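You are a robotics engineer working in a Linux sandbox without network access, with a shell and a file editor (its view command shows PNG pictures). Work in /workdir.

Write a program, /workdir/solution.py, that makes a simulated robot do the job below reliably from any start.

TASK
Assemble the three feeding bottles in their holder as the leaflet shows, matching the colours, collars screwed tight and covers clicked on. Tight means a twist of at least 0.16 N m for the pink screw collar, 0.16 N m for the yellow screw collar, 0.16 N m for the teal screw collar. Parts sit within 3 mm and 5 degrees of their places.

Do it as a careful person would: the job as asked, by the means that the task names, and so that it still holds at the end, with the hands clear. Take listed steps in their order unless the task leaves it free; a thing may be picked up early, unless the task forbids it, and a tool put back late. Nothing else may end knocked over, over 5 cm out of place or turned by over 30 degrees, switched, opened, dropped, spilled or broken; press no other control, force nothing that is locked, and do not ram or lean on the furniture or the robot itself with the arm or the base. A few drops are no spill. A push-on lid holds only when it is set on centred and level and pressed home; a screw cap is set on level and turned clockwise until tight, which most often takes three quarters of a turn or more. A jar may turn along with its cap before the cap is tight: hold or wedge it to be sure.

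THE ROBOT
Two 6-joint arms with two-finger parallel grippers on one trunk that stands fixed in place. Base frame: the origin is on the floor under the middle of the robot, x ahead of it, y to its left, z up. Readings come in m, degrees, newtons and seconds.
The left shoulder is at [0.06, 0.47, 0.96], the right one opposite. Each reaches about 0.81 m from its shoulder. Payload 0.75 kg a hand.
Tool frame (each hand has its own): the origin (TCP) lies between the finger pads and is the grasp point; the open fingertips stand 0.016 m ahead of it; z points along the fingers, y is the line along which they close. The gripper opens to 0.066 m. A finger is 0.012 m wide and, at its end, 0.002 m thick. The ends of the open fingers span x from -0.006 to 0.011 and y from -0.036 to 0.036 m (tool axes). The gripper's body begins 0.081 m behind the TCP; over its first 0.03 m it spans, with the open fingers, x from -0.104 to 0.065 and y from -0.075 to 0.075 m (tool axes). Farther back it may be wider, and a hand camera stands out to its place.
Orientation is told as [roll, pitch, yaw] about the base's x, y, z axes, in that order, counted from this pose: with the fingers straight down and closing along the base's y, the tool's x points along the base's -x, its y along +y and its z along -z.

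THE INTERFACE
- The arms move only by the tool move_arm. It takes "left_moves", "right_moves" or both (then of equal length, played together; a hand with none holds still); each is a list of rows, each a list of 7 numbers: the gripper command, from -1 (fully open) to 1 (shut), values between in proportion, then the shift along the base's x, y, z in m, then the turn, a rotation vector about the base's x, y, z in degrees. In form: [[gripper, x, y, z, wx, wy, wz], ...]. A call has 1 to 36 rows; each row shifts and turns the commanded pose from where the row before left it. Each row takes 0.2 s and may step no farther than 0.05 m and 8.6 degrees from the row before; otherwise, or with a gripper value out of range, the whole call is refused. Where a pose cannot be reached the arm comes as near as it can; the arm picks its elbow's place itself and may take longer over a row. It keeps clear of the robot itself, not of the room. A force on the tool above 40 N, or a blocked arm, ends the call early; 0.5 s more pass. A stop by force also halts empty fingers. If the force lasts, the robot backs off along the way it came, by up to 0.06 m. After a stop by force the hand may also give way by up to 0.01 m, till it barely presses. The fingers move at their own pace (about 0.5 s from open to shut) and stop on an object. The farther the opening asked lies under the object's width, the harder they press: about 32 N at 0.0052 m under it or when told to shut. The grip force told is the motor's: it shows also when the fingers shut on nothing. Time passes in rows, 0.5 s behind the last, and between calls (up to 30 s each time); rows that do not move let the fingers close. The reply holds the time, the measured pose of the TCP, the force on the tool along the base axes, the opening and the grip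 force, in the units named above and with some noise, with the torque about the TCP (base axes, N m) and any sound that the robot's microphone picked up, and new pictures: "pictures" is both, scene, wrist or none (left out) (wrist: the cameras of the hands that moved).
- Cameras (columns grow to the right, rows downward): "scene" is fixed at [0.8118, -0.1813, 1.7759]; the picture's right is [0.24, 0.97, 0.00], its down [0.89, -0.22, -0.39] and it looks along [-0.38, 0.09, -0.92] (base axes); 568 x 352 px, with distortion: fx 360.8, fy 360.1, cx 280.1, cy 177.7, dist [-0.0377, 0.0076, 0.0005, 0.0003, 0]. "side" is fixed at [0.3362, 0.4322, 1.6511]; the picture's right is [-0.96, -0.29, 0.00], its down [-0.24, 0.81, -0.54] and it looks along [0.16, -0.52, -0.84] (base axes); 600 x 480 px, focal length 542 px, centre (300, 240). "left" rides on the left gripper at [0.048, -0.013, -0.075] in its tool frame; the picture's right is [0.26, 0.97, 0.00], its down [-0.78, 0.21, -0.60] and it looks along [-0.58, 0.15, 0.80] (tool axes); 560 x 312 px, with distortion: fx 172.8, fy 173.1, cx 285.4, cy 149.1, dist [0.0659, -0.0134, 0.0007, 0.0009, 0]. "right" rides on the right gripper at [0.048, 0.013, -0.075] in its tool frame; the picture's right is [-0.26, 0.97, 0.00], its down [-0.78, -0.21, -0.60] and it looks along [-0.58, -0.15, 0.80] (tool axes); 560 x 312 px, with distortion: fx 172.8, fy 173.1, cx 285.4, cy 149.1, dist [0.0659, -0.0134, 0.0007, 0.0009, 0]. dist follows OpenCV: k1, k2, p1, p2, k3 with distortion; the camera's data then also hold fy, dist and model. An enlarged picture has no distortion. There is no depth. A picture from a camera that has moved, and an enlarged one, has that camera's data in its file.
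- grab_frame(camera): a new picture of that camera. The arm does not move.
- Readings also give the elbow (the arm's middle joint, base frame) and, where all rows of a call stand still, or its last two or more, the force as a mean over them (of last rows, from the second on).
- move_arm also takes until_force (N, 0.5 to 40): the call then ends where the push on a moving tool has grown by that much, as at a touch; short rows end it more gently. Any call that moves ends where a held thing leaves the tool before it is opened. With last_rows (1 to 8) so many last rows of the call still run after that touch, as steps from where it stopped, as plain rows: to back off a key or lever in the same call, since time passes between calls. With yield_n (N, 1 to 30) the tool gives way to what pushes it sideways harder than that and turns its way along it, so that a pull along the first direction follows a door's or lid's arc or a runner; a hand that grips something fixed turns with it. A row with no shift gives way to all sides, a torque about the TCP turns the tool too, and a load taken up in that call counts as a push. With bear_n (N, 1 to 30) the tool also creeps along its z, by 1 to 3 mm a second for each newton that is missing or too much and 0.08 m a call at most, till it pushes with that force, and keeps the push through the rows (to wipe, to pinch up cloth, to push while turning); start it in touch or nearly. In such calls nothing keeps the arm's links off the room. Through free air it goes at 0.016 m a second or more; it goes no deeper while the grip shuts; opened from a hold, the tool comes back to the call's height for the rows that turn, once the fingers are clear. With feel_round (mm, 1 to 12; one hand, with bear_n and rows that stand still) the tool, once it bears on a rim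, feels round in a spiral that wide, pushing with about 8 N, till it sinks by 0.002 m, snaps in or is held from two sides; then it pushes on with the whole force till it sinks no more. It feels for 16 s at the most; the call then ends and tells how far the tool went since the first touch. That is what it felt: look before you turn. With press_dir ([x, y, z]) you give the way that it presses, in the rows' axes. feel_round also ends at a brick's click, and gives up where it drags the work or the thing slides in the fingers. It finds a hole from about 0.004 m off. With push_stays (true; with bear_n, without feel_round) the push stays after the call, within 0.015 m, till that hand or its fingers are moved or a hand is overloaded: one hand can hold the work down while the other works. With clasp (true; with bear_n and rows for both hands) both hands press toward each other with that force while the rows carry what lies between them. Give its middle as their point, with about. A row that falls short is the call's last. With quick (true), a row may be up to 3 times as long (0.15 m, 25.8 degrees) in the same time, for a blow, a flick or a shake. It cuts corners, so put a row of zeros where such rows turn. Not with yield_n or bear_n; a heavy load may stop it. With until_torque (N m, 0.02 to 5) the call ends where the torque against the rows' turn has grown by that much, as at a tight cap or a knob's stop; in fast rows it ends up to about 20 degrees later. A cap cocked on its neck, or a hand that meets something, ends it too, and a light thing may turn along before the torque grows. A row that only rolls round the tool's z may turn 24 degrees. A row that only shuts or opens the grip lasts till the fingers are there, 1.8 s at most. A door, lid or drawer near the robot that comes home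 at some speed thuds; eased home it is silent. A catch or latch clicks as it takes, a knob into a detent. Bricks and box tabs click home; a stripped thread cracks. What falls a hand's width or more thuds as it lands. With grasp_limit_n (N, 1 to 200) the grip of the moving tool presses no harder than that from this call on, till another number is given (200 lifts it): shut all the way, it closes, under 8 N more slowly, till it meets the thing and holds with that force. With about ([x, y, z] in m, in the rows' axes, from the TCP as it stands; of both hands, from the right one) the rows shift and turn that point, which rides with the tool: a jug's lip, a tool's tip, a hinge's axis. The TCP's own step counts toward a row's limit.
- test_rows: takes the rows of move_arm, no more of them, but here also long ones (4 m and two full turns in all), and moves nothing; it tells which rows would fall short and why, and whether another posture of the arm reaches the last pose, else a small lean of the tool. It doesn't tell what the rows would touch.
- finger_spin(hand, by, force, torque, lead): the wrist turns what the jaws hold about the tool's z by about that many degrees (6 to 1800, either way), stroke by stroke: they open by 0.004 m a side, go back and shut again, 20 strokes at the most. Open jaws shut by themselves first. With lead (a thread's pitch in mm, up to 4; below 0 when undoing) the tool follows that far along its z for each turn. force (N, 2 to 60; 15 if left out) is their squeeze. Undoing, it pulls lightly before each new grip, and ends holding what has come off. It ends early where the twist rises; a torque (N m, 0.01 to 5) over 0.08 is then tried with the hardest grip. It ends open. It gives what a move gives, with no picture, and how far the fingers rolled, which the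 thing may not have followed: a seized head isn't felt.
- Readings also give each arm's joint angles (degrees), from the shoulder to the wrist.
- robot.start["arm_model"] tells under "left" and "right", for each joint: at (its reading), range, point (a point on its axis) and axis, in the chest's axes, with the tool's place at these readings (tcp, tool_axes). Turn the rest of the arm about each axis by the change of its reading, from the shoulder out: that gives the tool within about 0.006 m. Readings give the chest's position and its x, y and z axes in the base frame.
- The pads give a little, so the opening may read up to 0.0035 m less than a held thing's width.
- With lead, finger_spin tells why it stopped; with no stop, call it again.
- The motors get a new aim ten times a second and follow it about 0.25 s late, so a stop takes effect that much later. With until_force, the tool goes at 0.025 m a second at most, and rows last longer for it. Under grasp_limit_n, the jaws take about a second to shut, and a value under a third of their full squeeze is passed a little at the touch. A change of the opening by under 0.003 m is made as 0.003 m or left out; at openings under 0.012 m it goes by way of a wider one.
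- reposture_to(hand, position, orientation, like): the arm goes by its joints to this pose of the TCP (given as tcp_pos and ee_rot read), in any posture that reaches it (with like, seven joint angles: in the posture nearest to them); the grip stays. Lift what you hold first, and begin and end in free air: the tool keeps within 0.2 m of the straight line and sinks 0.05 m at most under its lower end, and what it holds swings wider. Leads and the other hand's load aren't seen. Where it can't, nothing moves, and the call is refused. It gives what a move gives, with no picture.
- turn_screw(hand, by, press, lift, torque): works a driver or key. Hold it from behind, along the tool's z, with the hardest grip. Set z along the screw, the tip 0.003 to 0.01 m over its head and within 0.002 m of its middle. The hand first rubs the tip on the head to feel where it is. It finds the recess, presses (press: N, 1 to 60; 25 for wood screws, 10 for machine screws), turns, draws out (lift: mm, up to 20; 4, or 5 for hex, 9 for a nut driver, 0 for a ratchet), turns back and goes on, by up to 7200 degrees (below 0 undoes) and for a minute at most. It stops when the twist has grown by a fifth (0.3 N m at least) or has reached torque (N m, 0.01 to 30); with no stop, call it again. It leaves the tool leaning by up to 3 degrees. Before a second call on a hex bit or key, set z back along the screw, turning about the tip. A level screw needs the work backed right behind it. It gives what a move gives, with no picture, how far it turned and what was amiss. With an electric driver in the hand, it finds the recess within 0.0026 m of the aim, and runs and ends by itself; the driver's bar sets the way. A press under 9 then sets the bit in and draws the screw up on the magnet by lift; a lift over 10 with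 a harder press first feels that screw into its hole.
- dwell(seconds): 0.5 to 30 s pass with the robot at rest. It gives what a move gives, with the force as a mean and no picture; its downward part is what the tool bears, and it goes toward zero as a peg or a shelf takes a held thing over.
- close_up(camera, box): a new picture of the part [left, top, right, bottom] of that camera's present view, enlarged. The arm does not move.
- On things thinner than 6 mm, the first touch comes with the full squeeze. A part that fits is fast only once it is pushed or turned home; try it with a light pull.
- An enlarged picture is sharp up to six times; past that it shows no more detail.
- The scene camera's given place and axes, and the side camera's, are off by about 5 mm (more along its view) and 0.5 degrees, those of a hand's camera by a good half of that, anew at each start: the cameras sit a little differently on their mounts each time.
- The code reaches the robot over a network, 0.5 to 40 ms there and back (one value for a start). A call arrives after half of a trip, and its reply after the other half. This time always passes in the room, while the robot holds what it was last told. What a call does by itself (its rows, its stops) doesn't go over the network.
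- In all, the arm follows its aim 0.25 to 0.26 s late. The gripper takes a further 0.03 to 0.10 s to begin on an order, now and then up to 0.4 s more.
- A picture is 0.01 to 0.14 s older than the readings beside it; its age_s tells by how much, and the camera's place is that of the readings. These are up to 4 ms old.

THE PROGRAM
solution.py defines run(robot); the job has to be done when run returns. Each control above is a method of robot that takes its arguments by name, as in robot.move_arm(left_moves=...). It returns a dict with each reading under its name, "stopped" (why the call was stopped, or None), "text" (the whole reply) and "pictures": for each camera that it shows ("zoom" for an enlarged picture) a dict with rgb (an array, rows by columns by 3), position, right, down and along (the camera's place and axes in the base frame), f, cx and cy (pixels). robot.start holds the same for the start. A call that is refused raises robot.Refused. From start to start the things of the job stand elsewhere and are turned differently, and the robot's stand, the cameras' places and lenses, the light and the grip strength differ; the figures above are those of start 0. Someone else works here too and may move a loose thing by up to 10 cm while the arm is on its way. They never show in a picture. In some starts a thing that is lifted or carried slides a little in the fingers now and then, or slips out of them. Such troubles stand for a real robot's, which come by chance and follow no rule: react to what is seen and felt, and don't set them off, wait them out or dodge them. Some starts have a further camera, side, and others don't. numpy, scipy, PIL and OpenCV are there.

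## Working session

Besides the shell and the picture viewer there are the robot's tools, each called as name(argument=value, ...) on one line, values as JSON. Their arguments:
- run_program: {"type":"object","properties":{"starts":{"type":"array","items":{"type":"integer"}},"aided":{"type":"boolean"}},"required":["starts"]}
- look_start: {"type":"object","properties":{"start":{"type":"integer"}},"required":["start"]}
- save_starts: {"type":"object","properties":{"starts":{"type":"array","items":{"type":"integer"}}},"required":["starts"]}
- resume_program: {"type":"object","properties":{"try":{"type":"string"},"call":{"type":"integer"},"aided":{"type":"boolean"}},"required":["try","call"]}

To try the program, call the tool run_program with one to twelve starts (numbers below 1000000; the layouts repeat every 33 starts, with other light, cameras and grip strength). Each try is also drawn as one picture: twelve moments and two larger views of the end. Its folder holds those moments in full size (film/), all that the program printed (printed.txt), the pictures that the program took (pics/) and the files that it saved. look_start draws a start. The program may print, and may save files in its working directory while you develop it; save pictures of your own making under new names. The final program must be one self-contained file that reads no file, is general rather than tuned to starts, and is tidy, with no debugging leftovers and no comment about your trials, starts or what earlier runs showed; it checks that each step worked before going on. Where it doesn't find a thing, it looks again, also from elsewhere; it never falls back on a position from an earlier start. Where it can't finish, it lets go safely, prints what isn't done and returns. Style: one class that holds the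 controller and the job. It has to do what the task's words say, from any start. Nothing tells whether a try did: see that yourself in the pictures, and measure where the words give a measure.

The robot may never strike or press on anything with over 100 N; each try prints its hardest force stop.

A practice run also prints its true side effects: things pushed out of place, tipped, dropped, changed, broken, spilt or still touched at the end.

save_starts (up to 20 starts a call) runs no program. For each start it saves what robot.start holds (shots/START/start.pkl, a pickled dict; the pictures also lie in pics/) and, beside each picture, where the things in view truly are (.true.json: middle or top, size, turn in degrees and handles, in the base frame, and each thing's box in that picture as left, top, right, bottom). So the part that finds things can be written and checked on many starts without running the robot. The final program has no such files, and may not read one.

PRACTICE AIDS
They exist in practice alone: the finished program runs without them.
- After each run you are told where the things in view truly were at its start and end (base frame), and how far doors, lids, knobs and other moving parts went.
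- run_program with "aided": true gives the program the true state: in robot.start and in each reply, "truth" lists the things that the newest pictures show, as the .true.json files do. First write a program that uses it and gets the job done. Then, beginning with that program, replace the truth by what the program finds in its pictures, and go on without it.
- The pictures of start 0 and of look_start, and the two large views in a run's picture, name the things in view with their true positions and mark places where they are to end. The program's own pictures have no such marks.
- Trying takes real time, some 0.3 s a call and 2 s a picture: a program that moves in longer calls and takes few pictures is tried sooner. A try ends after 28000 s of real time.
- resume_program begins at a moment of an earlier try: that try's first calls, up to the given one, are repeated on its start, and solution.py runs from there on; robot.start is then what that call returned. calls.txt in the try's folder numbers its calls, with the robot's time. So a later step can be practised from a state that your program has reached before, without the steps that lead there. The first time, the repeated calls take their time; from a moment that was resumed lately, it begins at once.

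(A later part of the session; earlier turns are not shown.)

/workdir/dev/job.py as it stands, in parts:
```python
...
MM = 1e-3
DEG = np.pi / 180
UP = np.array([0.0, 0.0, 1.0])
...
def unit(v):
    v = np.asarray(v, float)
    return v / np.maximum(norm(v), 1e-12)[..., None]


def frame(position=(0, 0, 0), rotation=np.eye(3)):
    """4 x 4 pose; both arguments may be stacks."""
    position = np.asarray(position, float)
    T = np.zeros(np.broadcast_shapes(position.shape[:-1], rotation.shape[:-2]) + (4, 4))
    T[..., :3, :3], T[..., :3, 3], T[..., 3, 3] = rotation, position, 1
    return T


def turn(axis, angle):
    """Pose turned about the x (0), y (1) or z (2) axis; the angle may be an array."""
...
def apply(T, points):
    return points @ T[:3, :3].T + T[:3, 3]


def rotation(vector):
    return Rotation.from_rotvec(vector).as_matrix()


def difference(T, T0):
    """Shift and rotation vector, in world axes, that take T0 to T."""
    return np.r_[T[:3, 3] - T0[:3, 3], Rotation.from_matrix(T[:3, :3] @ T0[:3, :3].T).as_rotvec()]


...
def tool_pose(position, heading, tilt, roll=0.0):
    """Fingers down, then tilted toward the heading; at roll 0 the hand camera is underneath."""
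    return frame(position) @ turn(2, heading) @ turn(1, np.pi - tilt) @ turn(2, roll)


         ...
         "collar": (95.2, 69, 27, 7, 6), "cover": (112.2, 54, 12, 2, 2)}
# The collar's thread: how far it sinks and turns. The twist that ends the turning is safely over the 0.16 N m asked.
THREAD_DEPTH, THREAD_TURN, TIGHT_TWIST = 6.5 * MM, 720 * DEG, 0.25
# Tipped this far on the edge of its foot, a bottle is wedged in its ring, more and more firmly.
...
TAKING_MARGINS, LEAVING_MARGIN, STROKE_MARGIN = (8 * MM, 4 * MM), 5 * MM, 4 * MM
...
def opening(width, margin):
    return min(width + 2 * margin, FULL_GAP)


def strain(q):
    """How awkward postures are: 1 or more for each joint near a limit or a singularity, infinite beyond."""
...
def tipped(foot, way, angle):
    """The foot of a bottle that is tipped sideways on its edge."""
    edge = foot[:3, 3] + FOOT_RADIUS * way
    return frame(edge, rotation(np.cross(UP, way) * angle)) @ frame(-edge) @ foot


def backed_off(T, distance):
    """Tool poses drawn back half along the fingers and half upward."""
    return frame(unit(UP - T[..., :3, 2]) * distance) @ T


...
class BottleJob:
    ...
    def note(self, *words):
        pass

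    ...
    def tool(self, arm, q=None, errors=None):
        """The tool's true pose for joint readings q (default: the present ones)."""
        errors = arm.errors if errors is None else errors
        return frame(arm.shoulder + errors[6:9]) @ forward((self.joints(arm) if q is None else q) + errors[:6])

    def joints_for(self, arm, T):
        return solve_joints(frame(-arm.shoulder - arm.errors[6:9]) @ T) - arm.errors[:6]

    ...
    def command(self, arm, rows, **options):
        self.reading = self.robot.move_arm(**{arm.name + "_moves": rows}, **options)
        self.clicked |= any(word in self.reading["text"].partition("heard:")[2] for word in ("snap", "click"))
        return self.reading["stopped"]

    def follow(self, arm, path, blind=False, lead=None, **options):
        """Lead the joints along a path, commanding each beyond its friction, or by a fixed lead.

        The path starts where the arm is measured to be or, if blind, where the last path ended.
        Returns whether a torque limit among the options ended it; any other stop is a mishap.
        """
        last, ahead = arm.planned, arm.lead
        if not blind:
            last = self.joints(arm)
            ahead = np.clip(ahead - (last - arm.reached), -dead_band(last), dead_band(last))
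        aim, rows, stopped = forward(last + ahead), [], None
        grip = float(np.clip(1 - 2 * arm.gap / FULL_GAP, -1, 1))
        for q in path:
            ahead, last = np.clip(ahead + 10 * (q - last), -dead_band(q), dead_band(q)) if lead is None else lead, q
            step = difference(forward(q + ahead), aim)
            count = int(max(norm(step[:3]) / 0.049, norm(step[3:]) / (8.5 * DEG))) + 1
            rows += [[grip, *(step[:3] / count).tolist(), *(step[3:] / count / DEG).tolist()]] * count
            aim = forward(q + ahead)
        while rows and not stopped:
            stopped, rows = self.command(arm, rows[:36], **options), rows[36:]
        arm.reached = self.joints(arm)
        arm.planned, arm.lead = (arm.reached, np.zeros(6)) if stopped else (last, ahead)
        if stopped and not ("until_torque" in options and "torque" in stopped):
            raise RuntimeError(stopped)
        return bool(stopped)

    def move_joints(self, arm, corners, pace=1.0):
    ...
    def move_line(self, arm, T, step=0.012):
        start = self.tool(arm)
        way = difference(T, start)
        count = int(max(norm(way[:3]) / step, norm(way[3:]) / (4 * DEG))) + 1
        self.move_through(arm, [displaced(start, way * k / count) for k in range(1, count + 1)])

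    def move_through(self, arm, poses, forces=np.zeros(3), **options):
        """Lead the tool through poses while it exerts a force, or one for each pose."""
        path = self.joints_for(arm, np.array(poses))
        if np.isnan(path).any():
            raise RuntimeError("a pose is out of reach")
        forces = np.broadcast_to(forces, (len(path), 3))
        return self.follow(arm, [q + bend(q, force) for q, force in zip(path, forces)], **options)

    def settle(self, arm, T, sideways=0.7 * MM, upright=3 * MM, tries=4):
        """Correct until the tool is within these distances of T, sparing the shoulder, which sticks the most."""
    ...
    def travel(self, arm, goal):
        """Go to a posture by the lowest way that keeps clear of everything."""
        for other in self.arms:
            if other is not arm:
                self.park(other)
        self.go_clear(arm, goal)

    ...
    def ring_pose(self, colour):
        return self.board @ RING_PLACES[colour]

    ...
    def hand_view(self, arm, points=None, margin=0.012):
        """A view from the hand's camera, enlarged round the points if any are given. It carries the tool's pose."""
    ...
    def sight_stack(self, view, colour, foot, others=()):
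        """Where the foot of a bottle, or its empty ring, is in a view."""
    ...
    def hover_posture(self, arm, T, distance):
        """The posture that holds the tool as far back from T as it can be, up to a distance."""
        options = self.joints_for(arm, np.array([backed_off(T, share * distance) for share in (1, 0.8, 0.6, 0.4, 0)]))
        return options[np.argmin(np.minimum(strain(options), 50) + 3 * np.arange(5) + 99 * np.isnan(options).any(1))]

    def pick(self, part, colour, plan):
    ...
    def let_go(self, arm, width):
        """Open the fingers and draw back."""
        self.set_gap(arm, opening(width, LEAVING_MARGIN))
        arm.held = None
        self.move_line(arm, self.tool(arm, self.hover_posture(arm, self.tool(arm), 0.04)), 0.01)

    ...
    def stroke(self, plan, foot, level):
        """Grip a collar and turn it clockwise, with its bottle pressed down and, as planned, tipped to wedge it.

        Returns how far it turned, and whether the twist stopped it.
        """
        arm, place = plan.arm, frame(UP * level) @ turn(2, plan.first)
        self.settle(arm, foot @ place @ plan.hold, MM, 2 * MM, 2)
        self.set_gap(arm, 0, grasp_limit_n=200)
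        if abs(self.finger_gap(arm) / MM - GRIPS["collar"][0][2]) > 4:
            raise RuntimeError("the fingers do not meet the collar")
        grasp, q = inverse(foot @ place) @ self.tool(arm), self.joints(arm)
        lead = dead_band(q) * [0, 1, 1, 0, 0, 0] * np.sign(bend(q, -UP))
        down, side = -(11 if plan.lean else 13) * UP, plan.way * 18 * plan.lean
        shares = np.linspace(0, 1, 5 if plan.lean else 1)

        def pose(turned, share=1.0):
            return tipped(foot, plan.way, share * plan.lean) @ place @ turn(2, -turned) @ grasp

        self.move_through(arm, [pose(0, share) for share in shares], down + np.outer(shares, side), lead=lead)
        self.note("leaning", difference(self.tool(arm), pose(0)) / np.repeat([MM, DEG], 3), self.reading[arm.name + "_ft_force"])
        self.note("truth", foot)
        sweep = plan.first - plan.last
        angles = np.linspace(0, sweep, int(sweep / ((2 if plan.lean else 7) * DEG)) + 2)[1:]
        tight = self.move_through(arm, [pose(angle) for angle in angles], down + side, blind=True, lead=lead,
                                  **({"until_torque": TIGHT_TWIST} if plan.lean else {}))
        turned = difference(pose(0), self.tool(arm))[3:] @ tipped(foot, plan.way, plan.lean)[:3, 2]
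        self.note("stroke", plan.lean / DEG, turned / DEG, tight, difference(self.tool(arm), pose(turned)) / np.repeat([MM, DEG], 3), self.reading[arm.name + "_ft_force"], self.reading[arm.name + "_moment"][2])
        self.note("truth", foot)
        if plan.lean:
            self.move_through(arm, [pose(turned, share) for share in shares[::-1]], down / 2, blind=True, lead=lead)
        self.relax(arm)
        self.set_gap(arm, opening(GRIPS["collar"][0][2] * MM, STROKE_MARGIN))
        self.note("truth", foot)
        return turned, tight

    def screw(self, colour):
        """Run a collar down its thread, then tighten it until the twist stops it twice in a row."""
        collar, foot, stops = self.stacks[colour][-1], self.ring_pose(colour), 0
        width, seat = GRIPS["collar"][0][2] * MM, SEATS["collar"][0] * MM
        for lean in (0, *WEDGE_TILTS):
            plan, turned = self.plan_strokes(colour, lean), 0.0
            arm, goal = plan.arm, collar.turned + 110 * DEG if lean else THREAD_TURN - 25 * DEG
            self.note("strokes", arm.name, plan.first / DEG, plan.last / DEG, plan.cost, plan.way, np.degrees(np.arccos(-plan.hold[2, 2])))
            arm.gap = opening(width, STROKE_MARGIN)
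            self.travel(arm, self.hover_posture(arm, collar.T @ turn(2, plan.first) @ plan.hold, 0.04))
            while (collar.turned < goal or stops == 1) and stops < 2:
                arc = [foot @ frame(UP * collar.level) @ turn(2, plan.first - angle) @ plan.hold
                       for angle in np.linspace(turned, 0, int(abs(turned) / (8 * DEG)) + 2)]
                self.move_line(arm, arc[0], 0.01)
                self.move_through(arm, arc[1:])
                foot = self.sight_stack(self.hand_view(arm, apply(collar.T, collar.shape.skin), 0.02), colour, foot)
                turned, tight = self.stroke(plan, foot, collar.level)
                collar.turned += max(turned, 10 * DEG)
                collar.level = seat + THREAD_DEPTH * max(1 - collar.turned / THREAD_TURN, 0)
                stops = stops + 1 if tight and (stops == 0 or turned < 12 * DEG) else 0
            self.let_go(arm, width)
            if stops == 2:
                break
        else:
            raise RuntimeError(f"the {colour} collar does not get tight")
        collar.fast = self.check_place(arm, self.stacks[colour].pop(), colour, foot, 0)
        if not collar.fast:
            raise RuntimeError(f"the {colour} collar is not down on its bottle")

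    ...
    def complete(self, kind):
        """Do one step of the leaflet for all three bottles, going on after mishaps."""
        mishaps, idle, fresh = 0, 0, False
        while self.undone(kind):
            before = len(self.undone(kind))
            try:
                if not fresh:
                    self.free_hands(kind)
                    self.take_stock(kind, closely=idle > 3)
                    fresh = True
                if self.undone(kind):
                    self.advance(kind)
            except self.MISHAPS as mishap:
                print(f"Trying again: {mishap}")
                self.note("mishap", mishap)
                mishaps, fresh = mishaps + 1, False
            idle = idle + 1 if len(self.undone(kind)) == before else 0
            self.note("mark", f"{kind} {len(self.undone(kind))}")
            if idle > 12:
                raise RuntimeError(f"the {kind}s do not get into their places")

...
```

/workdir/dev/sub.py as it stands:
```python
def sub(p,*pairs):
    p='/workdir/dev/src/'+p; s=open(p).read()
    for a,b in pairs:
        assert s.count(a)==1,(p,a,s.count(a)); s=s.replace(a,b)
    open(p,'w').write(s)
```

```bash
cd /workdir/dev; cat > /tmp/e1.py <<'EOF'
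import sys; sys.path.insert(0,'/workdir/dev')
from sub import sub
sub('80_act.py',
('''        """The posture that holds the tool as far back from T as it can be, up to a distance."""
        options = self.joints_for(arm, np.array([backed_off(T, share * distance) for share in (1, 0.8, 0.6, 0.4, 0)]))
        return options[np.argmin(np.minimum(strain(options), 50) + 3 * np.arange(5) + 99 * np.isnan(options).any(1))]
''','''        """The posture that holds the tool a distance back from T, leaning outward if the arm is too short for that."""
        T, leans = backed_off(T, distance), np.arange(0, 31, 2) * DEG
        axis = unit(np.cross(T[:3, 3] - arm.shoulder, UP))
        options = self.joints_for(arm, np.array([frame(T[:3, 3], rotation(axis * lean) @ T[:3, :3]) for lean in leans]))
        return options[np.argmin(np.minimum(strain(options), 50) + leans / (1.5 * DEG) + 99 * np.isnan(options).any(1))]
'''),
('''        Returns how far it turned, and whether the twist stopped it.
''','''        Returns how far it turned, and whether the twist then showed it to be tight.
'''),
('''        sweep = plan.first - plan.last
        angles = np.linspace(0, sweep, int(sweep / ((2 if plan.lean else 7) * DEG)) + 2)[1:]
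        tight = self.move_through(arm, [pose(angle) for angle in angles], down + side, blind=True, lead=lead,
                                  **({"until_torque": TIGHT_TWIST} if plan.lean else {}))
        turned = difference(pose(0), self.tool(arm))[3:] @ tipped(foot, plan.way, plan.lean)[:3, 2]
        self.note("stroke", plan.lean / DEG, turned / DEG, tight, difference(self.tool(arm), pose(turned)) / np.repeat([MM, DEG], 3), self.reading[arm.name + "_ft_force"], self.reading[arm.name + "_moment"][2])
''','''        sweep, turned, twists = plan.first - plan.last, 0.0, [0.0, 0.0]
        while turned < sweep and min(twists[-2:]) < TIGHT_TWIST:
            step = (5 if twists[-1] < TIGHT_TWIST / 2 else 2.5) * DEG if plan.lean else sweep
            angles = np.linspace(turned, min(turned + step, sweep), int(step / (7 * DEG)) + 2)[1:]
            self.move_through(arm, [pose(angle) for angle in angles], down + side, blind=True, lead=lead)
            twists.append(self.reading[arm.name + "_moment"] @ tipped(foot, plan.way, plan.lean)[:3, 2])
            turned = angles[-1]
        self.note("stroke", plan.lean / DEG, turned / DEG, difference(self.tool(arm), pose(turned)) / np.repeat([MM, DEG], 3), self.reading[arm.name + "_ft_force"], np.round(twists[2:], 2))
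'''),
('''        return turned, tight

    def screw(self, colour):
        """Run a collar down its thread, then tighten it until the twist stops it twice in a row."""
        collar, foot, stops = self.stacks[colour][-1], self.ring_pose(colour), 0
''','''        return turned, min(twists[-2:]) >= TIGHT_TWIST

    def screw(self, colour):
        """Run a collar down its thread, then wedge the bottle and turn on until the twist is high enough."""
        collar, foot, tight = self.stacks[colour][-1], self.ring_pose(colour), False
'''),
('''            arm.gap = opening(width, STROKE_MARGIN)
            self.travel(arm, self.hover_posture(arm, collar.T @ turn(2, plan.first) @ plan.hold, 0.04))
            while (collar.turned < goal or stops == 1) and stops < 2:
                arc = [foot @ frame(UP * collar.level) @ turn(2, plan.first - angle) @ plan.hold
                       for angle in np.linspace(turned, 0, int(abs(turned) / (8 * DEG)) + 2)]
                self.move_line(arm, arc[0], 0.01)
                self.move_through(arm, arc[1:])
                foot = self.sight_stack(self.hand_view(arm, apply(collar.T, collar.shape.skin), 0.02), colour, foot)
                turned, tight = self.stroke(plan, foot, collar.level)
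                collar.turned += max(turned, 10 * DEG)
                collar.level = seat + THREAD_DEPTH * max(1 - collar.turned / THREAD_TURN, 0)
                stops = stops + 1 if tight and (stops == 0 or turned < 12 * DEG) else 0
            self.let_go(arm, width)
            if stops == 2:
                break
''','''
            def pose(angle):
                return foot @ frame(UP * collar.level) @ turn(2, plan.first - angle) @ plan.hold

            arm.gap = opening(width, LEAVING_MARGIN)
            self.travel(arm, self.hover_posture(arm, pose(0), 0.04))
            foot = self.sight_stack(self.hand_view(arm, apply(collar.T, collar.shape.skin), 0.02), colour, foot)
            self.settle(arm, self.tool(arm, self.hover_posture(arm, pose(0), 0.025)), 1.5 * MM, 5 * MM, 2)
            while collar.turned < goal and not tight:
                self.move_line(arm, pose(turned), 0.008)
                self.move_through(arm, [pose(angle) for angle in np.linspace(turned, 0, int(turned / (8 * DEG)) + 2)[1:]])
                foot = self.sight_stack(self.hand_view(arm, apply(collar.T, collar.shape.skin), 0.02), colour, foot)
                turned, tight = self.stroke(plan, foot, collar.level)
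                collar.turned += turned
                collar.level = seat + THREAD_DEPTH * max(1 - collar.turned / THREAD_TURN, 0)
            self.let_go(arm, width)
            if tight:
                break
'''),
('''        mishaps, idle, fresh = 0, 0, False''','''        idle, fresh = 0, False'''),
('''                mishaps, fresh = mishaps + 1, False''','''                fresh = False'''))
sub('60_job.py',
('''    def follow(self, arm, path, blind=False, lead=None, **options):''','''    def follow(self, arm, path, blind=False, lead=None):'''),
('''        The path starts where the arm is measured to be or, if blind, where the last path ended.
        Returns whether a torque limit among the options ended it; any other stop is a mishap.
''','''        The path starts where the arm is measured to be or, if blind, where the last path ended.
'''),
('''self.command(arm, rows[:36], **options), rows[36:]''','''self.command(arm, rows[:36]), rows[36:]'''),
('''        if stopped and not ("until_torque" in options and "torque" in stopped):
            raise RuntimeError(stopped)
        return bool(stopped)
''','''        if stopped:
            raise RuntimeError(stopped)
'''),
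('''        return self.follow(arm, [q + bend''','''        self.follow(arm, [q + bend'''))
sub('50_hand.py',
('''# The collar's thread: how far it sinks and turns. The twist that ends the turning is safely over the 0.16 N m asked.
THREAD_DEPTH, THREAD_TURN, TIGHT_TWIST = 6.5 * MM, 720 * DEG, 0.25''','''# The collar's thread: how far it sinks and turns. The twist read when it is tight allows for the joints' friction.
THREAD_DEPTH, THREAD_TURN, TIGHT_TWIST = 6.5 * MM, 720 * DEG, 0.36'''))
EOF
python /tmp/e1.py && python build.py && python - <<'EOF'
import sys; sys.path.insert(0,'/workdir/dev')
from devjob import *
from job import *
sh=np.array([.06,.47,.96]); T=tool_pose((.46,.005,.88),0,15*DEG,0)
axis=unit(np.cross(T[:3,3]-sh,UP)); print(T[:3,2],rotation(axis*.2)@T[:3,2])
EOF
cat src/10_geometry.py | sed -n 1,127p
```

```text
[ 0.259  0.    -0.966] [ 0.382 -0.143 -0.913]
from functools import cache
from types import SimpleNamespace as Record

import cv2
import numpy as np
from scipy.optimize import least_squares
from scipy.spatial.transform import Rotation

MM = 1e-3
DEG = np.pi / 180
UP = np.array([0.0, 0.0, 1.0])
HANDS = ("left", "right")
COLOURS = ("pink", "yellow", "teal")
STEPS = ("bottle", "tube", "teat", "collar", "cover")


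# ---------------------------------------------------------------- geometry

def norm(v):
    return np.linalg.norm(v, axis=-1)


def unit(v):
    v = np.asarray(v, float)
    return v / np.maximum(norm(v), 1e-12)[..., None]


def frame(position=(0, 0, 0), rotation=np.eye(3)):
    """4 x 4 pose; both arguments may be stacks."""
    position = np.asarray(position, float)
    T = np.zeros(np.broadcast_shapes(position.shape[:-1], rotation.shape[:-2]) + (4, 4))
    T[..., :3, :3], T[..., :3, 3], T[..., 3, 3] = rotation, position, 1
    return T


def turn(axis, angle):
    """Pose turned about the x (0), y (1) or z (2) axis; the angle may be an array."""
    i, j = (axis + 1) % 3, (axis + 2) % 3
    T = np.tile(np.eye(4), np.shape(angle) + (1, 1))
    T[..., i, i] = T[..., j, j] = np.cos(angle)
    T[..., j, i], T[..., i, j] = np.sin(angle), -np.sin(angle)
    return T


def inverse(T):
    R = np.swapaxes(T[..., :3, :3], -1, -2)
    return frame(-(R @ T[..., :3, 3:])[..., 0], R)


def apply(T, points):
    return points @ T[:3, :3].T + T[:3, 3]


def rotation(vector):
    return Rotation.from_rotvec(vector).as_matrix()


def difference(T, T0):
    """Shift and rotation vector, in world axes, that take T0 to T."""
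    return np.r_[T[:3, 3] - T0[:3, 3], Rotation.from_matrix(T[:3, :3] @ T0[:3, :3].T).as_rotvec()]


def displaced(T, step):
    return frame(T[:3, 3] + step[:3], rotation(step[3:]) @ T[:3, :3])


def axis_frame(position, axis):
    """A pose whose z is the axis."""
    axis = unit(axis)
    x = unit(np.cross([0, 1, 0] if abs(axis[1]) < 0.9 else [1, 0, 0], axis))
    return frame(position, np.c_[x, np.cross(axis, x), axis])


def respun(T, like):
    """Pose T, turned about its own z to lie closest to another pose."""
    M = T[:3, :3].T @ like[:3, :3]
    return T @ turn(2, np.arctan2(M[1, 0] - M[0, 1], M[0, 0] + M[1, 1]))


def angle_between(a, b):
    return np.arccos(np.clip(unit(a) @ unit(b), -1, 1))


# ---------------------------------------------------------------- the arm

UPPER_ARM, FOREARM, HAND_LENGTH = np.array([0.06, 0.0, 0.3]), 0.3, 0.2
JOINT_STIFFNESS = np.array([65, 400, 340, 16, 55, 16])


def forward(q):
    """Tool pose, seen from the shoulder, for joint angles q (..., 6)."""
    q = np.moveaxis(np.asarray(q), -1, 0)
    return (turn(2, q[0]) @ turn(1, q[1]) @ frame(UPPER_ARM) @ turn(1, q[2]) @ frame(UP * FOREARM)
            @ turn(2, q[3]) @ turn(1, q[4]) @ turn(2, q[5]) @ frame(UP * HAND_LENGTH))


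def solve_joints(T):
    """Elbow-up joint angles for tool poses seen from the shoulder; NaN where out of reach."""
    wrist = T[..., :3, 3] - HAND_LENGTH * T[..., :3, 2]
    upper, crook = norm(UPPER_ARM), np.arctan2(UPPER_ARM[0], UPPER_ARM[2])
    cosine = (norm(wrist) ** 2 - upper ** 2 - FOREARM ** 2) / (2 * upper * FOREARM)
    bend = np.arccos(np.where(np.abs(cosine) < 1, cosine, np.nan))
    waist = np.arctan2(wrist[..., 1], wrist[..., 0])
    shoulder = (np.arctan2(norm(wrist[..., :2]), wrist[..., 2]) - crook
                - np.arctan2(FOREARM * np.sin(bend), upper + FOREARM * np.cos(bend)))
    M = turn(1, -shoulder - bend - crook) @ turn(2, -waist) @ T
    return np.stack([waist, shoulder, bend + crook, np.arctan2(M[..., 1, 2], M[..., 0, 2]),
                     np.arccos(np.clip(M[..., 2, 2], -1, 1)), np.arctan2(M[..., 2, 1], -M[..., 2, 0])], -1)


def jacobian_of(q):
    return np.array([difference(T, forward(q)) for T in forward(q + np.eye(6) * 1e-5)]).T / 1e-5


def tool_pose(position, heading, tilt, roll=0.0):
    """Fingers down, then tilted toward the heading; at roll 0 the hand camera is underneath."""
    return frame(position) @ turn(2, heading) @ turn(1, np.pi - tilt) @ turn(2, roll)


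def bend(q, force):
    """How far the soft joints must be commanded beyond posture q for the tool to exert a force."""
    return jacobian_of(q)[:3].T @ force / JOINT_STIFFNESS


def dead_band(q):
    """Half the play that friction leaves between each joint and its command."""
    return np.array([0.08, 0.58 + 1.02 * abs(np.sin(q[1] + 0.2)), 0.25, 0.12, 0.12, 0.08]) * DEG
```

run_program(starts=[100,101,102,104,105,107], aided=true)

```text
start 100: the program ran to its end; ended at 1121 s after 1027 calls; force stops 0; side effects: none; picture: runs/021_start100/film.png
truly, at the start (base frame, m): pink feeding bottle middle [0.408, 0.243, 0.805], turned 118.0 degrees; blue vent tube middle [0.463, 0.167, 0.764], turned -153.0 degrees; silicone teat middle [0.316, -0.14, 0.773], turned 165.0 degrees; yellow feeding bottle middle [0.29, 0.07, 0.805], turned 66.0 degrees; blue vent tube middle [0.307, 0.155, 0.764], turned 144.0 degrees; silicone teat middle [0.47, -0.254, 0.773], turned 107.0 degrees; teal feeding bottle middle [0.428, 0.07, 0.805], turned 77.0 degrees; blue vent tube middle [0.535, 0.055, 0.795], turned -90.0 degrees; silicone teat middle [0.425, -0.441, 0.773], turned -114.0 degrees; pink screw collar middle [0.439, -0.36, 0.763], turned -77.0 degrees; pink teat cover middle [0.284, -0.232, 0.776], turned -75.0 degrees; yellow screw collar middle [0.325, -0.046, 0.763], turned -34.0 degrees; yellow teat cover middle [0.534, -0.582, 0.763], turned -179.0 degrees; teal screw collar middle [0.572, -0.356, 0.763], turned -40.0 degrees; teal teat cover middle [0.362, -0.269, 0.776], turned -125.0 degrees; bottle holder middle [0.46, -0.095, 0.768], turned -90.0 degrees
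truly, at the end (base frame, m): pink feeding bottle middle [0.459, -0.016, 0.814], turned 76.0 degrees; blue vent tube middle [0.46, -0.016, 0.834], turned -17.0 degrees; silicone teat middle [0.46, -0.016, 0.891], turned 120.0 degrees; yellow feeding bottle middle [0.459, -0.096, 0.814], turned 31.0 degrees; blue vent tube middle [0.458, -0.096, 0.834], turned 8.0 degrees; silicone teat middle [0.297, -0.125, 0.763], turned -60.0 degrees; teal feeding bottle middle [0.459, -0.176, 0.814], turned 14.0 degrees; blue vent tube middle [0.459, -0.176, 0.834], turned 106.0 degrees; silicone teat middle [0.459, -0.176, 0.891], turned 112.0 degrees; pink screw collar middle [0.459, -0.016, 0.868], turned -173.0 degrees; pink teat cover middle [0.459, -0.016, 0.897], turned -141.0 degrees; yellow screw collar middle [0.459, -0.096, 0.868], turned -124.0 degrees; yellow teat cover middle [0.459, -0.096, 0.897], turned 28.0 degrees; teal screw collar middle [0.459, -0.176, 0.868], turned -129.0 degrees; teal teat cover middle [0.459, -0.176, 0.897], turned 169.0 degrees
Trying again: the teat does not go onto the teal bottle's place

start 101: the program ran to its end; ended at 2027 s after 1951 calls; force stops 0; side effects: none; picture: runs/021_start101/film.png
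truly, at the start (base frame, m): pink feeding bottle middle [0.346, 0.481, 0.765], turned -1.0 degrees; blue vent tube middle [0.395, 0.276, 0.764], turned 48.0 degrees; silicone teat middle [0.379, -0.17, 0.773], turned -73.0 degrees; yellow feeding bottle middle [0.292, 0.291, 0.805], turned -47.0 degrees; blue vent tube middle [0.302, 0.21, 0.764], turned -38.0 degrees; silicone teat middle [0.377, -0.312, 0.767], turned 101.0 degrees; teal feeding bottle middle [0.434, 0.377, 0.805], turned -147.0 degrees; blue vent tube middle [0.474, 0.206, 0.764], turned -93.0 degrees; silicone teat middle [0.311, -0.228, 0.773], turned 63.0 degrees; pink screw collar middle [0.322, -0.098, 0.763], turned -178.0 degrees; pink teat cover middle [0.562, -0.268, 0.776], turned 176.0 degrees; yellow screw collar middle [0.453, -0.155, 0.763], turned 2.0 degrees; yellow teat cover middle [0.446, -0.265, 0.776], turned 142.0 degrees; teal screw collar middle [0.325, 0.021, 0.763], turned -117.0 degrees; teal teat cover middle [0.553, -0.092, 0.776], turned -179.0 degrees; bottle holder middle [0.46, 0.055, 0.768], turned -90.0 degrees
truly, at the end (base frame, m): pink feeding bottle middle [0.46, 0.135, 0.814], turned 124.0 degrees; blue vent tube middle [0.458, -0.024, 0.834], turned -103.0 degrees; silicone teat middle [0.46, 0.135, 0.891], turned -142.0 degrees; yellow feeding bottle middle [0.459, 0.056, 0.814], turned -171.0 degrees; blue vent tube middle [0.459, 0.055, 0.834], turned 66.0 degrees; silicone teat middle [0.459, 0.055, 0.891], turned -83.0 degrees; teal feeding bottle middle [0.458, -0.025, 0.814], turned -81.0 degrees; blue vent tube middle [0.461, 0.135, 0.834], turned -78.0 degrees; silicone teat middle [0.459, -0.024, 0.891], turned 137.0 degrees; pink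 screw collar middle [0.46, 0.135, 0.868], turned 66.0 degrees; pink teat cover middle [0.46, 0.135, 0.897], turned 146.0 degrees; yellow screw collar middle [0.459, 0.056, 0.868], turned 36.0 degrees; yellow teat cover middle [0.459, 0.056, 0.897], turned 104.0 degrees; teal screw collar middle [0.458, -0.025, 0.868], turned 75.0 degrees; teal teat cover middle [0.458, -0.025, 0.897], turned 179.0 degrees
Trying again: the teat does not go onto the yellow bottle's place
Trying again: stopped in row 2 (right hand): the held thing left the tool; the commanded pose is now the measured one
Trying again: the teat of the yellow bottle does not sit well
Trying again: the teat of the yellow bottle does not sit well
Trying again: a pose is out of reach
Trying again: the teat does not go onto the yellow bottle's place
Trying again: the teat does not go onto the yellow bottle's place
Trying again: the teat does not go onto the teal bottle's place
Trying again: stopped in row 6 (right hand): the held thing left the tool; the commanded pose is now the measured one
Trying again: a pose is out of reach

start 102: the program ran to its end; ended at 2059 s after 2224 calls; force stops 0; side effects: feed cover1 is still touched; picture: runs/021_start102/film.png
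truly, at the start (base frame, m): pink feeding bottle middle [0.459, 0.297, 0.805], turned -79.0 degrees; blue vent tube middle [0.56, 0.292, 0.757], turned -164.0 degrees; silicone teat middle [0.317, -0.206, 0.773], turned -23.0 degrees; yellow feeding bottle middle [0.333, -0.022, 0.805], turned -20.0 degrees; blue vent tube middle [0.356, 0.097, 0.764], turned -118.0 degrees; silicone teat middle [0.321, -0.271, 0.773], turned -144.0 degrees; teal feeding bottle middle [0.674, 0.209, 0.765], turned 88.0 degrees; blue vent tube middle [0.339, 0.172, 0.764], turned -62.0 degrees; silicone teat middle [0.319, -0.448, 0.751], turned -162.0 degrees; pink screw collar middle [0.471, -0.369, 0.763], turned -90.0 degrees; pink teat cover middle [0.562, -0.29, 0.776], turned 130.0 degrees; yellow screw collar middle [0.46, -0.213, 0.763], turned -90.0 degrees; yellow teat cover middle [0.389, -0.31, 0.776], turned 101.0 degrees; teal screw collar middle [0.398, -0.41, 0.759], turned 72.0 degrees; teal teat cover middle [0.545, -0.213, 0.776], turned -90.0 degrees; bottle holder middle [0.46, -0.045, 0.768], turned -90.0 degrees
truly, at the end (base frame, m): pink feeding bottle middle [0.46, 0.034, 0.814], turned -108.0 degrees; blue vent tube middle [0.459, -0.124, 0.834], turned -98.0 degrees; silicone teat middle [0.461, 0.034, 0.891], turned -66.0 degrees; yellow feeding bottle middle [0.46, -0.045, 0.814], turned -143.0 degrees; blue vent tube middle [0.461, -0.045, 0.834], turned -44.0 degrees; silicone teat middle [0.461, -0.045, 0.891], turned 174.0 degrees; teal feeding bottle middle [0.46, -0.125, 0.814], turned 124.0 degrees; blue vent tube middle [0.461, 0.035, 0.835], turned -132.0 degrees; silicone teat middle [0.459, -0.124, 0.891], turned -150.0 degrees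; pink screw collar middle [0.46, 0.034, 0.868], turned 179.0 degrees; pink teat cover middle [0.472, 0.04, 0.899], turned 94.0 degrees; yellow screw collar middle [0.46, -0.045, 0.868], turned 110.0 degrees; yellow teat cover middle [0.46, -0.045, 0.897], turned -179.0 degrees; teal screw collar middle [0.46, -0.125, 0.868], turned 50.0 degrees; teal teat cover middle [0.46, -0.125, 0.897], turned -99.0 degrees; bottle holder middle [0.46, -0.044, 0.768], turned -90.0 degrees
Trying again: the pink cover does not click
Trying again: no cover is to be seen within reach
Trying again: no cover is to be seen within reach
Trying again: no cover is to be seen within reach
Trying again: no cover is to be seen within reach
Trying again: no cover is to be seen within reach
Trying again: no cover is to be seen within reach
Trying again: no cover is to be seen within reach
Trying again: no cover is to be seen within reach
Trying again: no cover is to be seen within reach
Trying again: a cover is not where it was seen
Trying again: no cover is to be seen within reach
Trying again: no cover is to be seen within reach
Trying again: no cover is to be seen within reach
                   ~~~~~~^^
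  File "/workdir/dev/job.py", line 1892, in work
    self.complete(kind)
    ~~~~~~~~~~~~~^^^^^^
  File "/workdir/dev/job.py", line 1878, in complete
    raise RuntimeError(f"the {kind}s do not get into their places")
RuntimeError: the covers do not get into their places

start 104: the program ran to its end; ended at 1684 s after 1580 calls; force stops 0; side effects: feed vent1 is still touched; feed bottle3 is still touched; picture: runs/021_start104/film.png
truly, at the start (base frame, m): pink feeding bottle middle [0.593, 0.338, 0.765], turned 160.0 degrees; blue vent tube middle [0.329, 0.065, 0.764], turned -69.0 degrees; silicone teat middle [0.344, -0.223, 0.773], turned 60.0 degrees; yellow feeding bottle middle [0.356, 0.159, 0.805], turned -9.0 degrees; blue vent tube middle [0.463, 0.245, 0.757], turned -141.0 degrees; silicone teat middle [0.338, -0.137, 0.773], turned -72.0 degrees; teal feeding bottle middle [0.321, 0.331, 0.765], turned -2.0 degrees; blue vent tube middle [0.483, 0.08, 0.764], turned 51.0 degrees; silicone teat middle [0.302, -0.298, 0.773], turned -47.0 degrees; pink screw collar middle [0.464, -0.461, 0.759], turned -54.0 degrees; pink teat cover middle [0.545, -0.34, 0.776], turned -90.0 degrees; yellow screw collar middle [0.364, -0.418, 0.763], turned -8.0 degrees; yellow teat cover middle [0.706, -0.488, 0.762], turned 67.0 degrees; teal screw collar middle [0.43, -0.342, 0.763], turned 17.0 degrees; teal teat cover middle [0.485, -0.258, 0.776], turned -83.0 degrees; bottle holder middle [0.46, -0.095, 0.768], turned -90.0 degrees
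truly, at the end (base frame, m): pink feeding bottle middle [0.461, -0.014, 0.814], turned -8.0 degrees; blue vent tube middle [0.463, -0.174, 0.848], turned 57.0 degrees; silicone teat middle [0.344, -0.223, 0.773], turned 60.0 degrees; yellow feeding bottle middle [0.461, -0.094, 0.814], turned -96.0 degrees; blue vent tube middle [0.465, 0.247, 0.757], turned -142.0 degrees; silicone teat middle [0.338, -0.137, 0.773], turned -72.0 degrees; teal feeding bottle middle [0.463, -0.174, 0.815], turned -104.0 degrees; blue vent tube middle [0.483, 0.08, 0.764], turned 51.0 degrees; silicone teat middle [0.302, -0.298, 0.773], turned -47.0 degrees; pink screw collar middle [0.464, -0.461, 0.759], turned -54.0 degrees; pink teat cover middle [0.545, -0.34, 0.776], turned -90.0 degrees; yellow screw collar middle [0.365, -0.418, 0.763], turned -8.0 degrees; yellow teat cover middle [0.706, -0.488, 0.762], turned 67.0 degrees; teal screw collar middle [0.43, -0.342, 0.763], turned 17.0 degrees; teal teat cover middle [0.485, -0.258, 0.776], turned -83.0 degrees; bottle holder middle [0.461, -0.094, 0.768], turned -90.0 degrees
Trying again: the tube does not go onto the teal bottle's place
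Trying again: the tube does not go onto the teal bottle's place
Trying again: the tube does not go onto the teal bottle's place
Trying again: the tube does not go onto the teal bottle's place
Trying again: the tube does not go onto the teal bottle's place
Trying again: the tube does not go onto the teal bottle's place
Trying again: the tube does not go onto the teal bottle's place
Trying again: the tube does not go onto the teal bottle's place
Trying again: the tube does not go onto the teal bottle's place
Trying again: the tube does not go onto the teal bottle's place
Trying again: the tube does not go onto the teal bottle's place
Trying again: the tube does not go onto the teal bottle's place
Trying again: the tube does not go onto the teal bottle's place
                    ~~~~~~^^
  File "/workdir/dev/job.py", line 1892, in work
    self.complete(kind)
    ~~~~~~~~~~~~~^^^^^^
  File "/workdir/dev/job.py", line 1878, in complete
    raise RuntimeError(f"the {kind}s do not get into their places")
RuntimeError: the tubes do not get into their places

start 105: the program ran to its end; ended at 1581 s after 1465 calls; force stops 0; side effects: none; picture: runs/021_start105/film.png
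truly, at the start (base frame, m): pink feeding bottle middle [0.395, 0.294, 0.805], turned 169.0 degrees; blue vent tube middle [0.563, 0.264, 0.764], turned -145.0 degrees; silicone teat middle [0.489, -0.282, 0.773], turned -37.0 degrees; yellow feeding bottle middle [0.319, 0.094, 0.805], turned 77.0 degrees; blue vent tube middle [0.311, 0.278, 0.763], turned -21.0 degrees; silicone teat middle [0.413, -0.411, 0.768], turned -170.0 degrees; teal feeding bottle middle [0.478, 0.28, 0.805], turned 119.0 degrees; blue vent tube middle [0.535, 0.105, 0.795], turned -90.0 degrees; silicone teat middle [0.351, -0.375, 0.773], turned -2.0 degrees; pink screw collar middle [0.48, -0.411, 0.759], turned -170.0 degrees; pink teat cover middle [0.316, -0.095, 0.776], turned -149.0 degrees; yellow screw collar middle [0.281, -0.208, 0.763], turned -167.0 degrees; yellow teat cover middle [0.556, -0.236, 0.776], turned 174.0 degrees; teal screw collar middle [0.297, -0.296, 0.763], turned 50.0 degrees; teal teat cover middle [0.395, -0.214, 0.776], turned 151.0 degrees; bottle holder middle [0.46, -0.045, 0.768], turned -90.0 degrees
truly, at the end (base frame, m): pink feeding bottle middle [0.459, 0.034, 0.814], turned 60.0 degrees; blue vent tube middle [0.459, 0.033, 0.834], turned 3.0 degrees; silicone teat middle [0.459, -0.046, 0.891], turned -156.0 degrees; yellow feeding bottle middle [0.459, -0.046, 0.814], turned 31.0 degrees; blue vent tube middle [0.459, -0.125, 0.834], turned 6.0 degrees; silicone teat middle [0.459, 0.033, 0.891], turned -55.0 degrees; teal feeding bottle middle [0.459, -0.125, 0.814], turned 123.0 degrees; blue vent tube middle [0.459, -0.045, 0.834], turned 147.0 degrees; silicone teat middle [0.46, -0.125, 0.891], turned 66.0 degrees; pink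 screw collar middle [0.459, 0.034, 0.868], turned -79.0 degrees; pink teat cover middle [0.459, 0.034, 0.897], turned -146.0 degrees; yellow screw collar middle [0.459, -0.046, 0.868], turned 81.0 degrees; yellow teat cover middle [0.459, -0.046, 0.897], turned -127.0 degrees; teal screw collar middle [0.459, -0.125, 0.868], turned 114.0 degrees; teal teat cover middle [0.459, -0.125, 0.897], turned -158.0 degrees
Trying again: the tube does not go onto the teal bottle's place
Trying again: a tube is not where it was seen
Trying again: a tube is not where it was seen
Trying again: a tube is not where it was seen
Trying again: a tube is not where it was seen
Trying again: the teat does not go onto the pink bottle's place
Trying again: the teat does not go onto the pink bottle's place
Trying again: the teat does not go onto the pink bottle's place

start 107: the program ran to its end; ended at 2205 s after 2090 calls; force stops 1, the hardest at 43 N; side effects: feed teat2 is still touched; picture: runs/021_start107/film.png
truly, at the start (base frame, m): pink feeding bottle middle [0.49, 0.123, 0.805], turned -72.0 degrees; blue vent tube middle [0.374, 0.247, 0.764], turned -96.0 degrees; silicone teat middle [0.337, -0.267, 0.773], turned -149.0 degrees; yellow feeding bottle middle [0.362, 0.152, 0.805], turned -144.0 degrees; blue vent tube middle [0.515, 0.234, 0.764], turned -99.0 degrees; silicone teat middle [0.424, -0.2, 0.773], turned -150.0 degrees; teal feeding bottle middle [0.386, -0.021, 0.805], turned -16.0 degrees; blue vent tube middle [0.654, 0.254, 0.783], turned 33.0 degrees; silicone teat middle [0.627, -0.394, 0.773], turned -126.0 degrees; pink screw collar middle [0.51, -0.367, 0.763], turned -90.0 degrees; pink teat cover middle [0.595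, -0.29, 0.776], turned -90.0 degrees; yellow screw collar middle [0.599, -0.208, 0.763], turned -140.0 degrees; yellow teat cover middle [0.425, -0.275, 0.776], turned 134.0 degrees; teal screw collar middle [0.531, -0.297, 0.763], turned 100.0 degrees; teal teat cover middle [0.349, -0.35, 0.776], turned 99.0 degrees; bottle work board middle [0.485, -0.045, 0.767], turned -90.0 degrees
truly, at the end (base frame, m): pink feeding bottle middle [0.515, 0.048, 0.814], turned -102.0 degrees; blue vent tube middle [0.516, 0.048, 0.834], turned 129.0 degrees; silicone teat middle [0.46, -0.1, 0.768], turned -44.0 degrees; yellow feeding bottle middle [0.517, -0.031, 0.814], turned 160.0 degrees; blue vent tube middle [0.517, -0.031, 0.834], turned 2.0 degrees; silicone teat middle [0.507, -0.051, 0.898], turned -89.0 degrees; teal feeding bottle middle [0.517, -0.111, 0.814], turned -45.0 degrees; blue vent tube middle [0.516, -0.11, 0.834], turned -45.0 degrees; silicone teat middle [0.516, 0.048, 0.891], turned 113.0 degrees; pink screw collar middle [0.516, -0.354, 0.763], turned -90.0 degrees; pink teat cover middle [0.601, -0.277, 0.776], turned -90.0 degrees; yellow screw collar middle [0.604, -0.195, 0.763], turned -140.0 degrees; yellow teat cover middle [0.472, -0.317, 0.776], turned 135.0 degrees; teal screw collar middle [0.537, -0.284, 0.763], turned 101.0 degrees; teal teat cover middle [0.355, -0.337, 0.776], turned 99.0 degrees; bottle holder middle [0.516, -0.031, 0.768], turned -90.0 degrees
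Trying again: the tube does not go onto the teal bottle's place
Trying again: the tube does not go onto the yellow bottle's place
Trying again: the tube does not go onto the yellow bottle's place
Trying again: the tube does not go onto the yellow bottle's place
Trying again: the tube does not go onto the yellow bottle's place
Trying again: the tube does not go onto the yellow bottle's place
Trying again: the teat does not go onto the pink bottle's place
Trying again: the teat does not go onto the yellow bottle's place
Trying again: the teat does not go onto the yellow bottle's place
Trying again: stopped in row 21 (right hand): the force on the tool passed its limit at 43 N (the readings are from after the stop); the commanded pose is now the measured one
Trying again: stopped in row 5 (right hand): the held thing left the tool; the commanded pose is now the measured one
Trying again: the teat does not go onto the teal bottle's place
Trying again: a pose is out of reach
Trying again: a pose is out of reach
Trying again: stopped in row 12 (right hand): the held thing left the tool; the commanded pose is now the measured one
Trying again: the teat does not go onto the teal bottle's place
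Trying again: the teat of the teal bottle does not sit well
Trying again: the teat does not go onto the yellow bottle's place
                    ~~~~~~^^
  File "/workdir/dev/job.py", line 1892, in work
    self.complete(kind)
    ~~~~~~~~~~~~~^^^^^^
  File "/workdir/dev/job.py", line 1878, in complete
    raise RuntimeError(f"the {kind}s do not get into their places")
RuntimeError: the teats do not get into their places
```

```bash
cd /workdir; awk 'NR%12==0' /tmp/mon.log | cut -c1-120 | head -20; for r in runs/021_*; do echo $r; grep -E "=====|end real" $r/log.txt | awk '{printf "%s%s@%s ", $4,$5,$2} END{print $0}'; done; grep -h "stroke [679]" runs/021*/log.txt | cut -c1-220
```

```text
runs/021_start100
calibratedreal@65 bottle2@114 bottle1@138 bottle0@171 tube2@214 tube1@244 tube0@273 teat2@313 teat1@344 teat1@420 teat0@470 collar3@525 collar2@685 collar2@709 collar1@828 collar1@854 collar0@991 cover3@1030 cover2@1041 cover2@1068 cover1@1082 cover1@1107 cover0@1117 real3620@1121 1027  1121  end real 3620 cpu 81
runs/021_start101
calibratedreal@64 bottle2@109 bottle1@132 bottle0@158 tube2@198 tube1@226 tube0@256 teat2@307 teat2@386 teat2@399 teat2@456 teat2@526 teat2@633 teat2@766 teat2@903 teat1@1005 teat1@1063 teat1@1105 teat1@1167 teat0@1243 collar3@1290 collar2@1466 collar2@1531 collar1@1655 collar1@1695 collar0@1863 cover3@1906 cover2@1925 cover2@1960 cover1@1978 cover1@2012 cover0@2022 real6300@2027 1951  2027  end real 6300 cpu 286
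runs/021_start102
calibratedreal@64 bottle2@108 bottle1@135 bottle1@162 bottle0@196 tube2@267 tube1@297 tube0@326 teat2@400 teat1@450 teat0@482 collar3@545 collar2@732 collar2@764 collar1@950 collar1@977 collar0@1132 cover3@1168 cover3@1195 cover3@1303 cover2@1314 cover2@1339 cover1@1349 cover1@1349 cover1@1416 cover1@1484 cover1@1552 cover1@1607 cover1@1663 cover1@1718 cover1@1774 cover1@1831 cover1@1890 cover1@1947 cover1@2003 cover1@2059 real6001@2059 2224  2059  end real 6001 cpu 205
runs/021_start104
calibratedreal@65 bottle2@111 bottle1@144 bottle0@178 tube3@250 tube3@330 tube3@414 tube3@499 tube3@629 tube3@759 tube3@892 tube3@1026 tube3@1154 tube3@1283 tube3@1414 tube3@1547 tube3@1684 real4332@1684 1580  1684  end real 4332 cpu 538
runs/021_start105
calibratedreal@66 bottle2@115 bottle1@147 bottle0@175 tube3@246 tube2@326 tube2@330 tube2@352 tube2@373 tube2@395 tube1@502 tube0@535 teat3@619 teat3@711 teat3@812 teat2@891 teat1@920 teat0@945 collar3@1006 collar2@1131 collar2@1164 collar1@1285 collar1@1318 collar0@1435 cover3@1476 cover2@1488 cover2@1524 cover1@1537 cover1@1564 cover0@1576 real4679@1581 1465  1581  end real 4679 cpu 175
runs/021_start107
calibratedreal@64 bottle2@111 bottle1@143 bottle0@164 tube3@245 tube2@301 tube2@358 tube2@440 tube2@519 tube2@602 tube2@741 tube1@856 tube0@887 teat3@965 teat2@1028 teat2@1107 teat2@1209 teat2@1247 teat2@1287 teat2@1423 teat2@1522 teat2@1622 teat2@1720 teat2@1833 teat2@1898 teat2@2035 teat2@2130 teat2@2205 real5846@2205 2090  2205  end real 5846 cpu 546
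 561   646  stroke 6.000 45.000 [-4.2 -1.7 -0.1 -1.6  0.5  0.7] [-1.1, -8.4, 9.9] [0.   0.05 0.09 0.08 0.19 0.17 0.19 0.2  0.26 0.21 0.25 0.2  0.16]
 588   667  stroke 6.000 45.000 [-4.4 -1.4 -0.6 -1.3  0.7  0.5] [0.9, -6.0, 9.8] [0.21 0.13 0.07 0.2  0.21 0.3  0.29 0.29 0.38 0.32 0.18 0.09 0.28 0.2 ]
 603   680  stroke 6.000 7.500 [-0.9  0.1 -0.6 -0.8  0.   1.6] [8.1, 1.2, 18.2] [0.38 0.39]
 743   823  stroke 6.000 45.000 [-3.2  0.5 -2.  -1.6  0.1  1. ] [3.7, -3.0, 9.2] [0.18 0.15 0.21 0.23 0.27 0.17 0.27 0.27 0.24 0.28 0.31 0.34 0.45 0.4 ]
 881   968  stroke 6.000 45.000 [-6.1  1.2 -1.2 -0.8  0.6 -0.1] [-1.9, -5.9, 11.6] [0.1  0.16 0.15 0.23 0.23 0.23 0.24 0.27 0.28 0.3  0.41 0.35 0.18 0.12 0.01]
 903   985  stroke 6.000 35.000 [-6.8  0.3 -1.6 -0.9  0.8  1.4] [-1.1, -5.5, 10.2] [0.15 0.17 0.29 0.25 0.05 0.07 0.3  0.43 0.37]
1330  1399  stroke 6.000 45.000 [ 0.8  6.6 -2.8  0.7  1.7  0.6] [-5.6, -0.8, 8.1] [0.16 0.14 0.21 0.15 0.25 0.25 0.13 0.06 0.14 0.32 0.27]
1356  1419  stroke 6.000 45.000 [-0.6  5.8 -1.5  0.4  1.1  0.3] [-5.4, -1.0, 10.9] [0.2  0.2  0.2  0.09 0.03 0.15 0.22 0.27 0.26 0.24 0.18 0.06 0.18 0.09]
1384  1440  stroke 6.000 45.000 [-1.9  4.8 -3.5  0.9  1.  -0.4] [-5.2, -2.2, 10.7] [0.24 0.26 0.27 0.23 0.14 0.06 0.15 0.27 0.35 0.34 0.31 0.34 0.44 0.24 0.12]
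1407  1461  stroke 7.500 20.000 [-1.3  2.7 -1.7  0.6  1.2  1.6] [-1.9, -6.2, 9.2] [0.01 0.13 0.29 0.41 0.53]
1590  1648  stroke 6.000 40.000 [ 0.7  7.2 -2.4  1.3  0.8  1. ] [-9.0, 0.0, 9.4] [0.07 0.13 0.22 0.23 0.26 0.31 0.27 0.31 0.15 0.32 0.42 0.4 ]
1751  1820  stroke 6.000 45.000 [-3.5 -1.4 -0.1 -1.8  0.4  0.7] [1.2, -9.7, 9.7] [0.24 0.17 0.2  0.24 0.2  0.19 0.13 0.06 0.14 0.32 0.3  0.31 0.35 0.24]
1776  1840  stroke 6.000 45.000 [-3.5 -1.6 -1.7 -1.2  0.7  0.5] [0.2, -9.1, 11.1] [0.23 0.08 0.14 0.16 0.13 0.31 0.28 0.2  0.12 0.15 0.37 0.26]
1798  1857  stroke 6.000 30.000 [-2.8 -2.4 -0.6 -1.1  0.3  1.6] [4.3, -4.0, 11.6] [0.29 0.27 0.14 0.08 0.23 0.3  0.28 0.4  0.45]
 599   667  stroke 6.000 45.000 [-0.8  5.  -0.9  1.2  1.2  0.1] [-10.4, 3.4, 8.7] [ 0.01  0.05  0.03 -0.    0.03  0.03  0.04  0.01  0.04]
 621   684  stroke 6.000 45.000 [ 0.1  5.7 -2.7  0.7  1.2  0. ] [-10.3, 1.6, 9.8] [0.05 0.05 0.05 0.04 0.01 0.02 0.03 0.02 0.03]
 648   705  stroke 6.000 45.000 [ 0.1  4.3 -1.7  0.7  1.3  0.5] [-9.8, 1.1, 9.9] [0.03 0.03 0.09 0.13 0.18 0.19 0.18 0.21 0.26 0.32 0.3  0.26 0.28 0.23]
 672   726  stroke 7.500 25.000 [-2.1  3.8 -2.4  0.3  1.   2.1] [-6.7, -3.0, 7.7] [0.28 0.21 0.07 0.11 0.2  0.4  0.62]
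 818   880  stroke 6.000 45.000 [-3.3 -0.9 -2.8 -1.3  0.3  0.5] [3.0, -5.8, 12.8] [0.2  0.16 0.24 0.24 0.3  0.21 0.24 0.26 0.27 0.29 0.29 0.29 0.35 0.37 0.2  0.09 0.03]
 846   902  stroke 6.000 45.000 [-3.2 -0.4 -1.8 -1.1  0.4  0.4] [5.8, -0.2, 14.3] [0.14 0.28 0.28 0.33 0.32 0.23 0.18 0.13 0.27 0.23 0.27 0.39 0.35 0.16 0.04]
 875   924  stroke 6.000 45.000 [-5.2 -1.1 -2.1 -1.1  0.5  0.3] [6.0, -0.7, 13.6] [0.12 0.3  0.26 0.31 0.35 0.27 0.24 0.09 0.2  0.23 0.22 0.3  0.32 0.42 0.26 0.09]
 897   944  stroke 7.500 15.000 [-1.6 -0.8 -1.1 -0.8 -0.1  2.6] [8.8, 0.6, 13.6] [0.11 0.32 0.51 0.52]
1032  1088  stroke 6.000 45.000 [-5.   1.  -1.  -0.9  0.7  0.7] [1.8, -5.2, 9.1] [0.15 0.14 0.08 0.08 0.1  0.16 0.25 0.25 0.28 0.31 0.32 0.23]
1057  1108  stroke 6.000 45.000 [-5.2  0.5 -1.8 -1.2  0.5  1.3] [2.9, -7.5, 11.1] [0.07 0.14 0.13 0.14 0.1  0.07 0.21 0.27 0.31 0.31 0.48 0.34]
1080  1126  stroke 6.000 45.000 [-7.   0.7 -1.8 -1.6  0.5  2.4] [-1.3, -9.2, 11.6] [0.12 0.12 0.15 0.12 0.18 0.11 0.06 0.35 0.55 0.67]
1036  1125  stroke 6.000 42.500 [-0.4  3.7 -0.3  0.5  2.   1.8] [-7.0, -2.4, 7.1] [0.23 0.21 0.23 0.24 0.26 0.24 0.17 0.03 0.14 0.28 0.32 0.48 0.64]
1176  1279  stroke 6.000 45.000 [-4.2  0.5 -0.3 -2.1 -0.1  1.8] [3.9, -3.6, 9.9] [0.27 0.21 0.23 0.27 0.28 0.22 0.29 0.31 0.15 0.09 0.22 0.27 0.29 0.4  0.51]
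1319  1429  stroke 6.000 30.000 [-4.1 -1.3 -0.9 -1.1  0.2  1.7] [3.9, -3.7, 11.7] [0.14 0.23 0.2  0.23 0.26 0.27 0.27 0.31 0.54 0.6 ]
```

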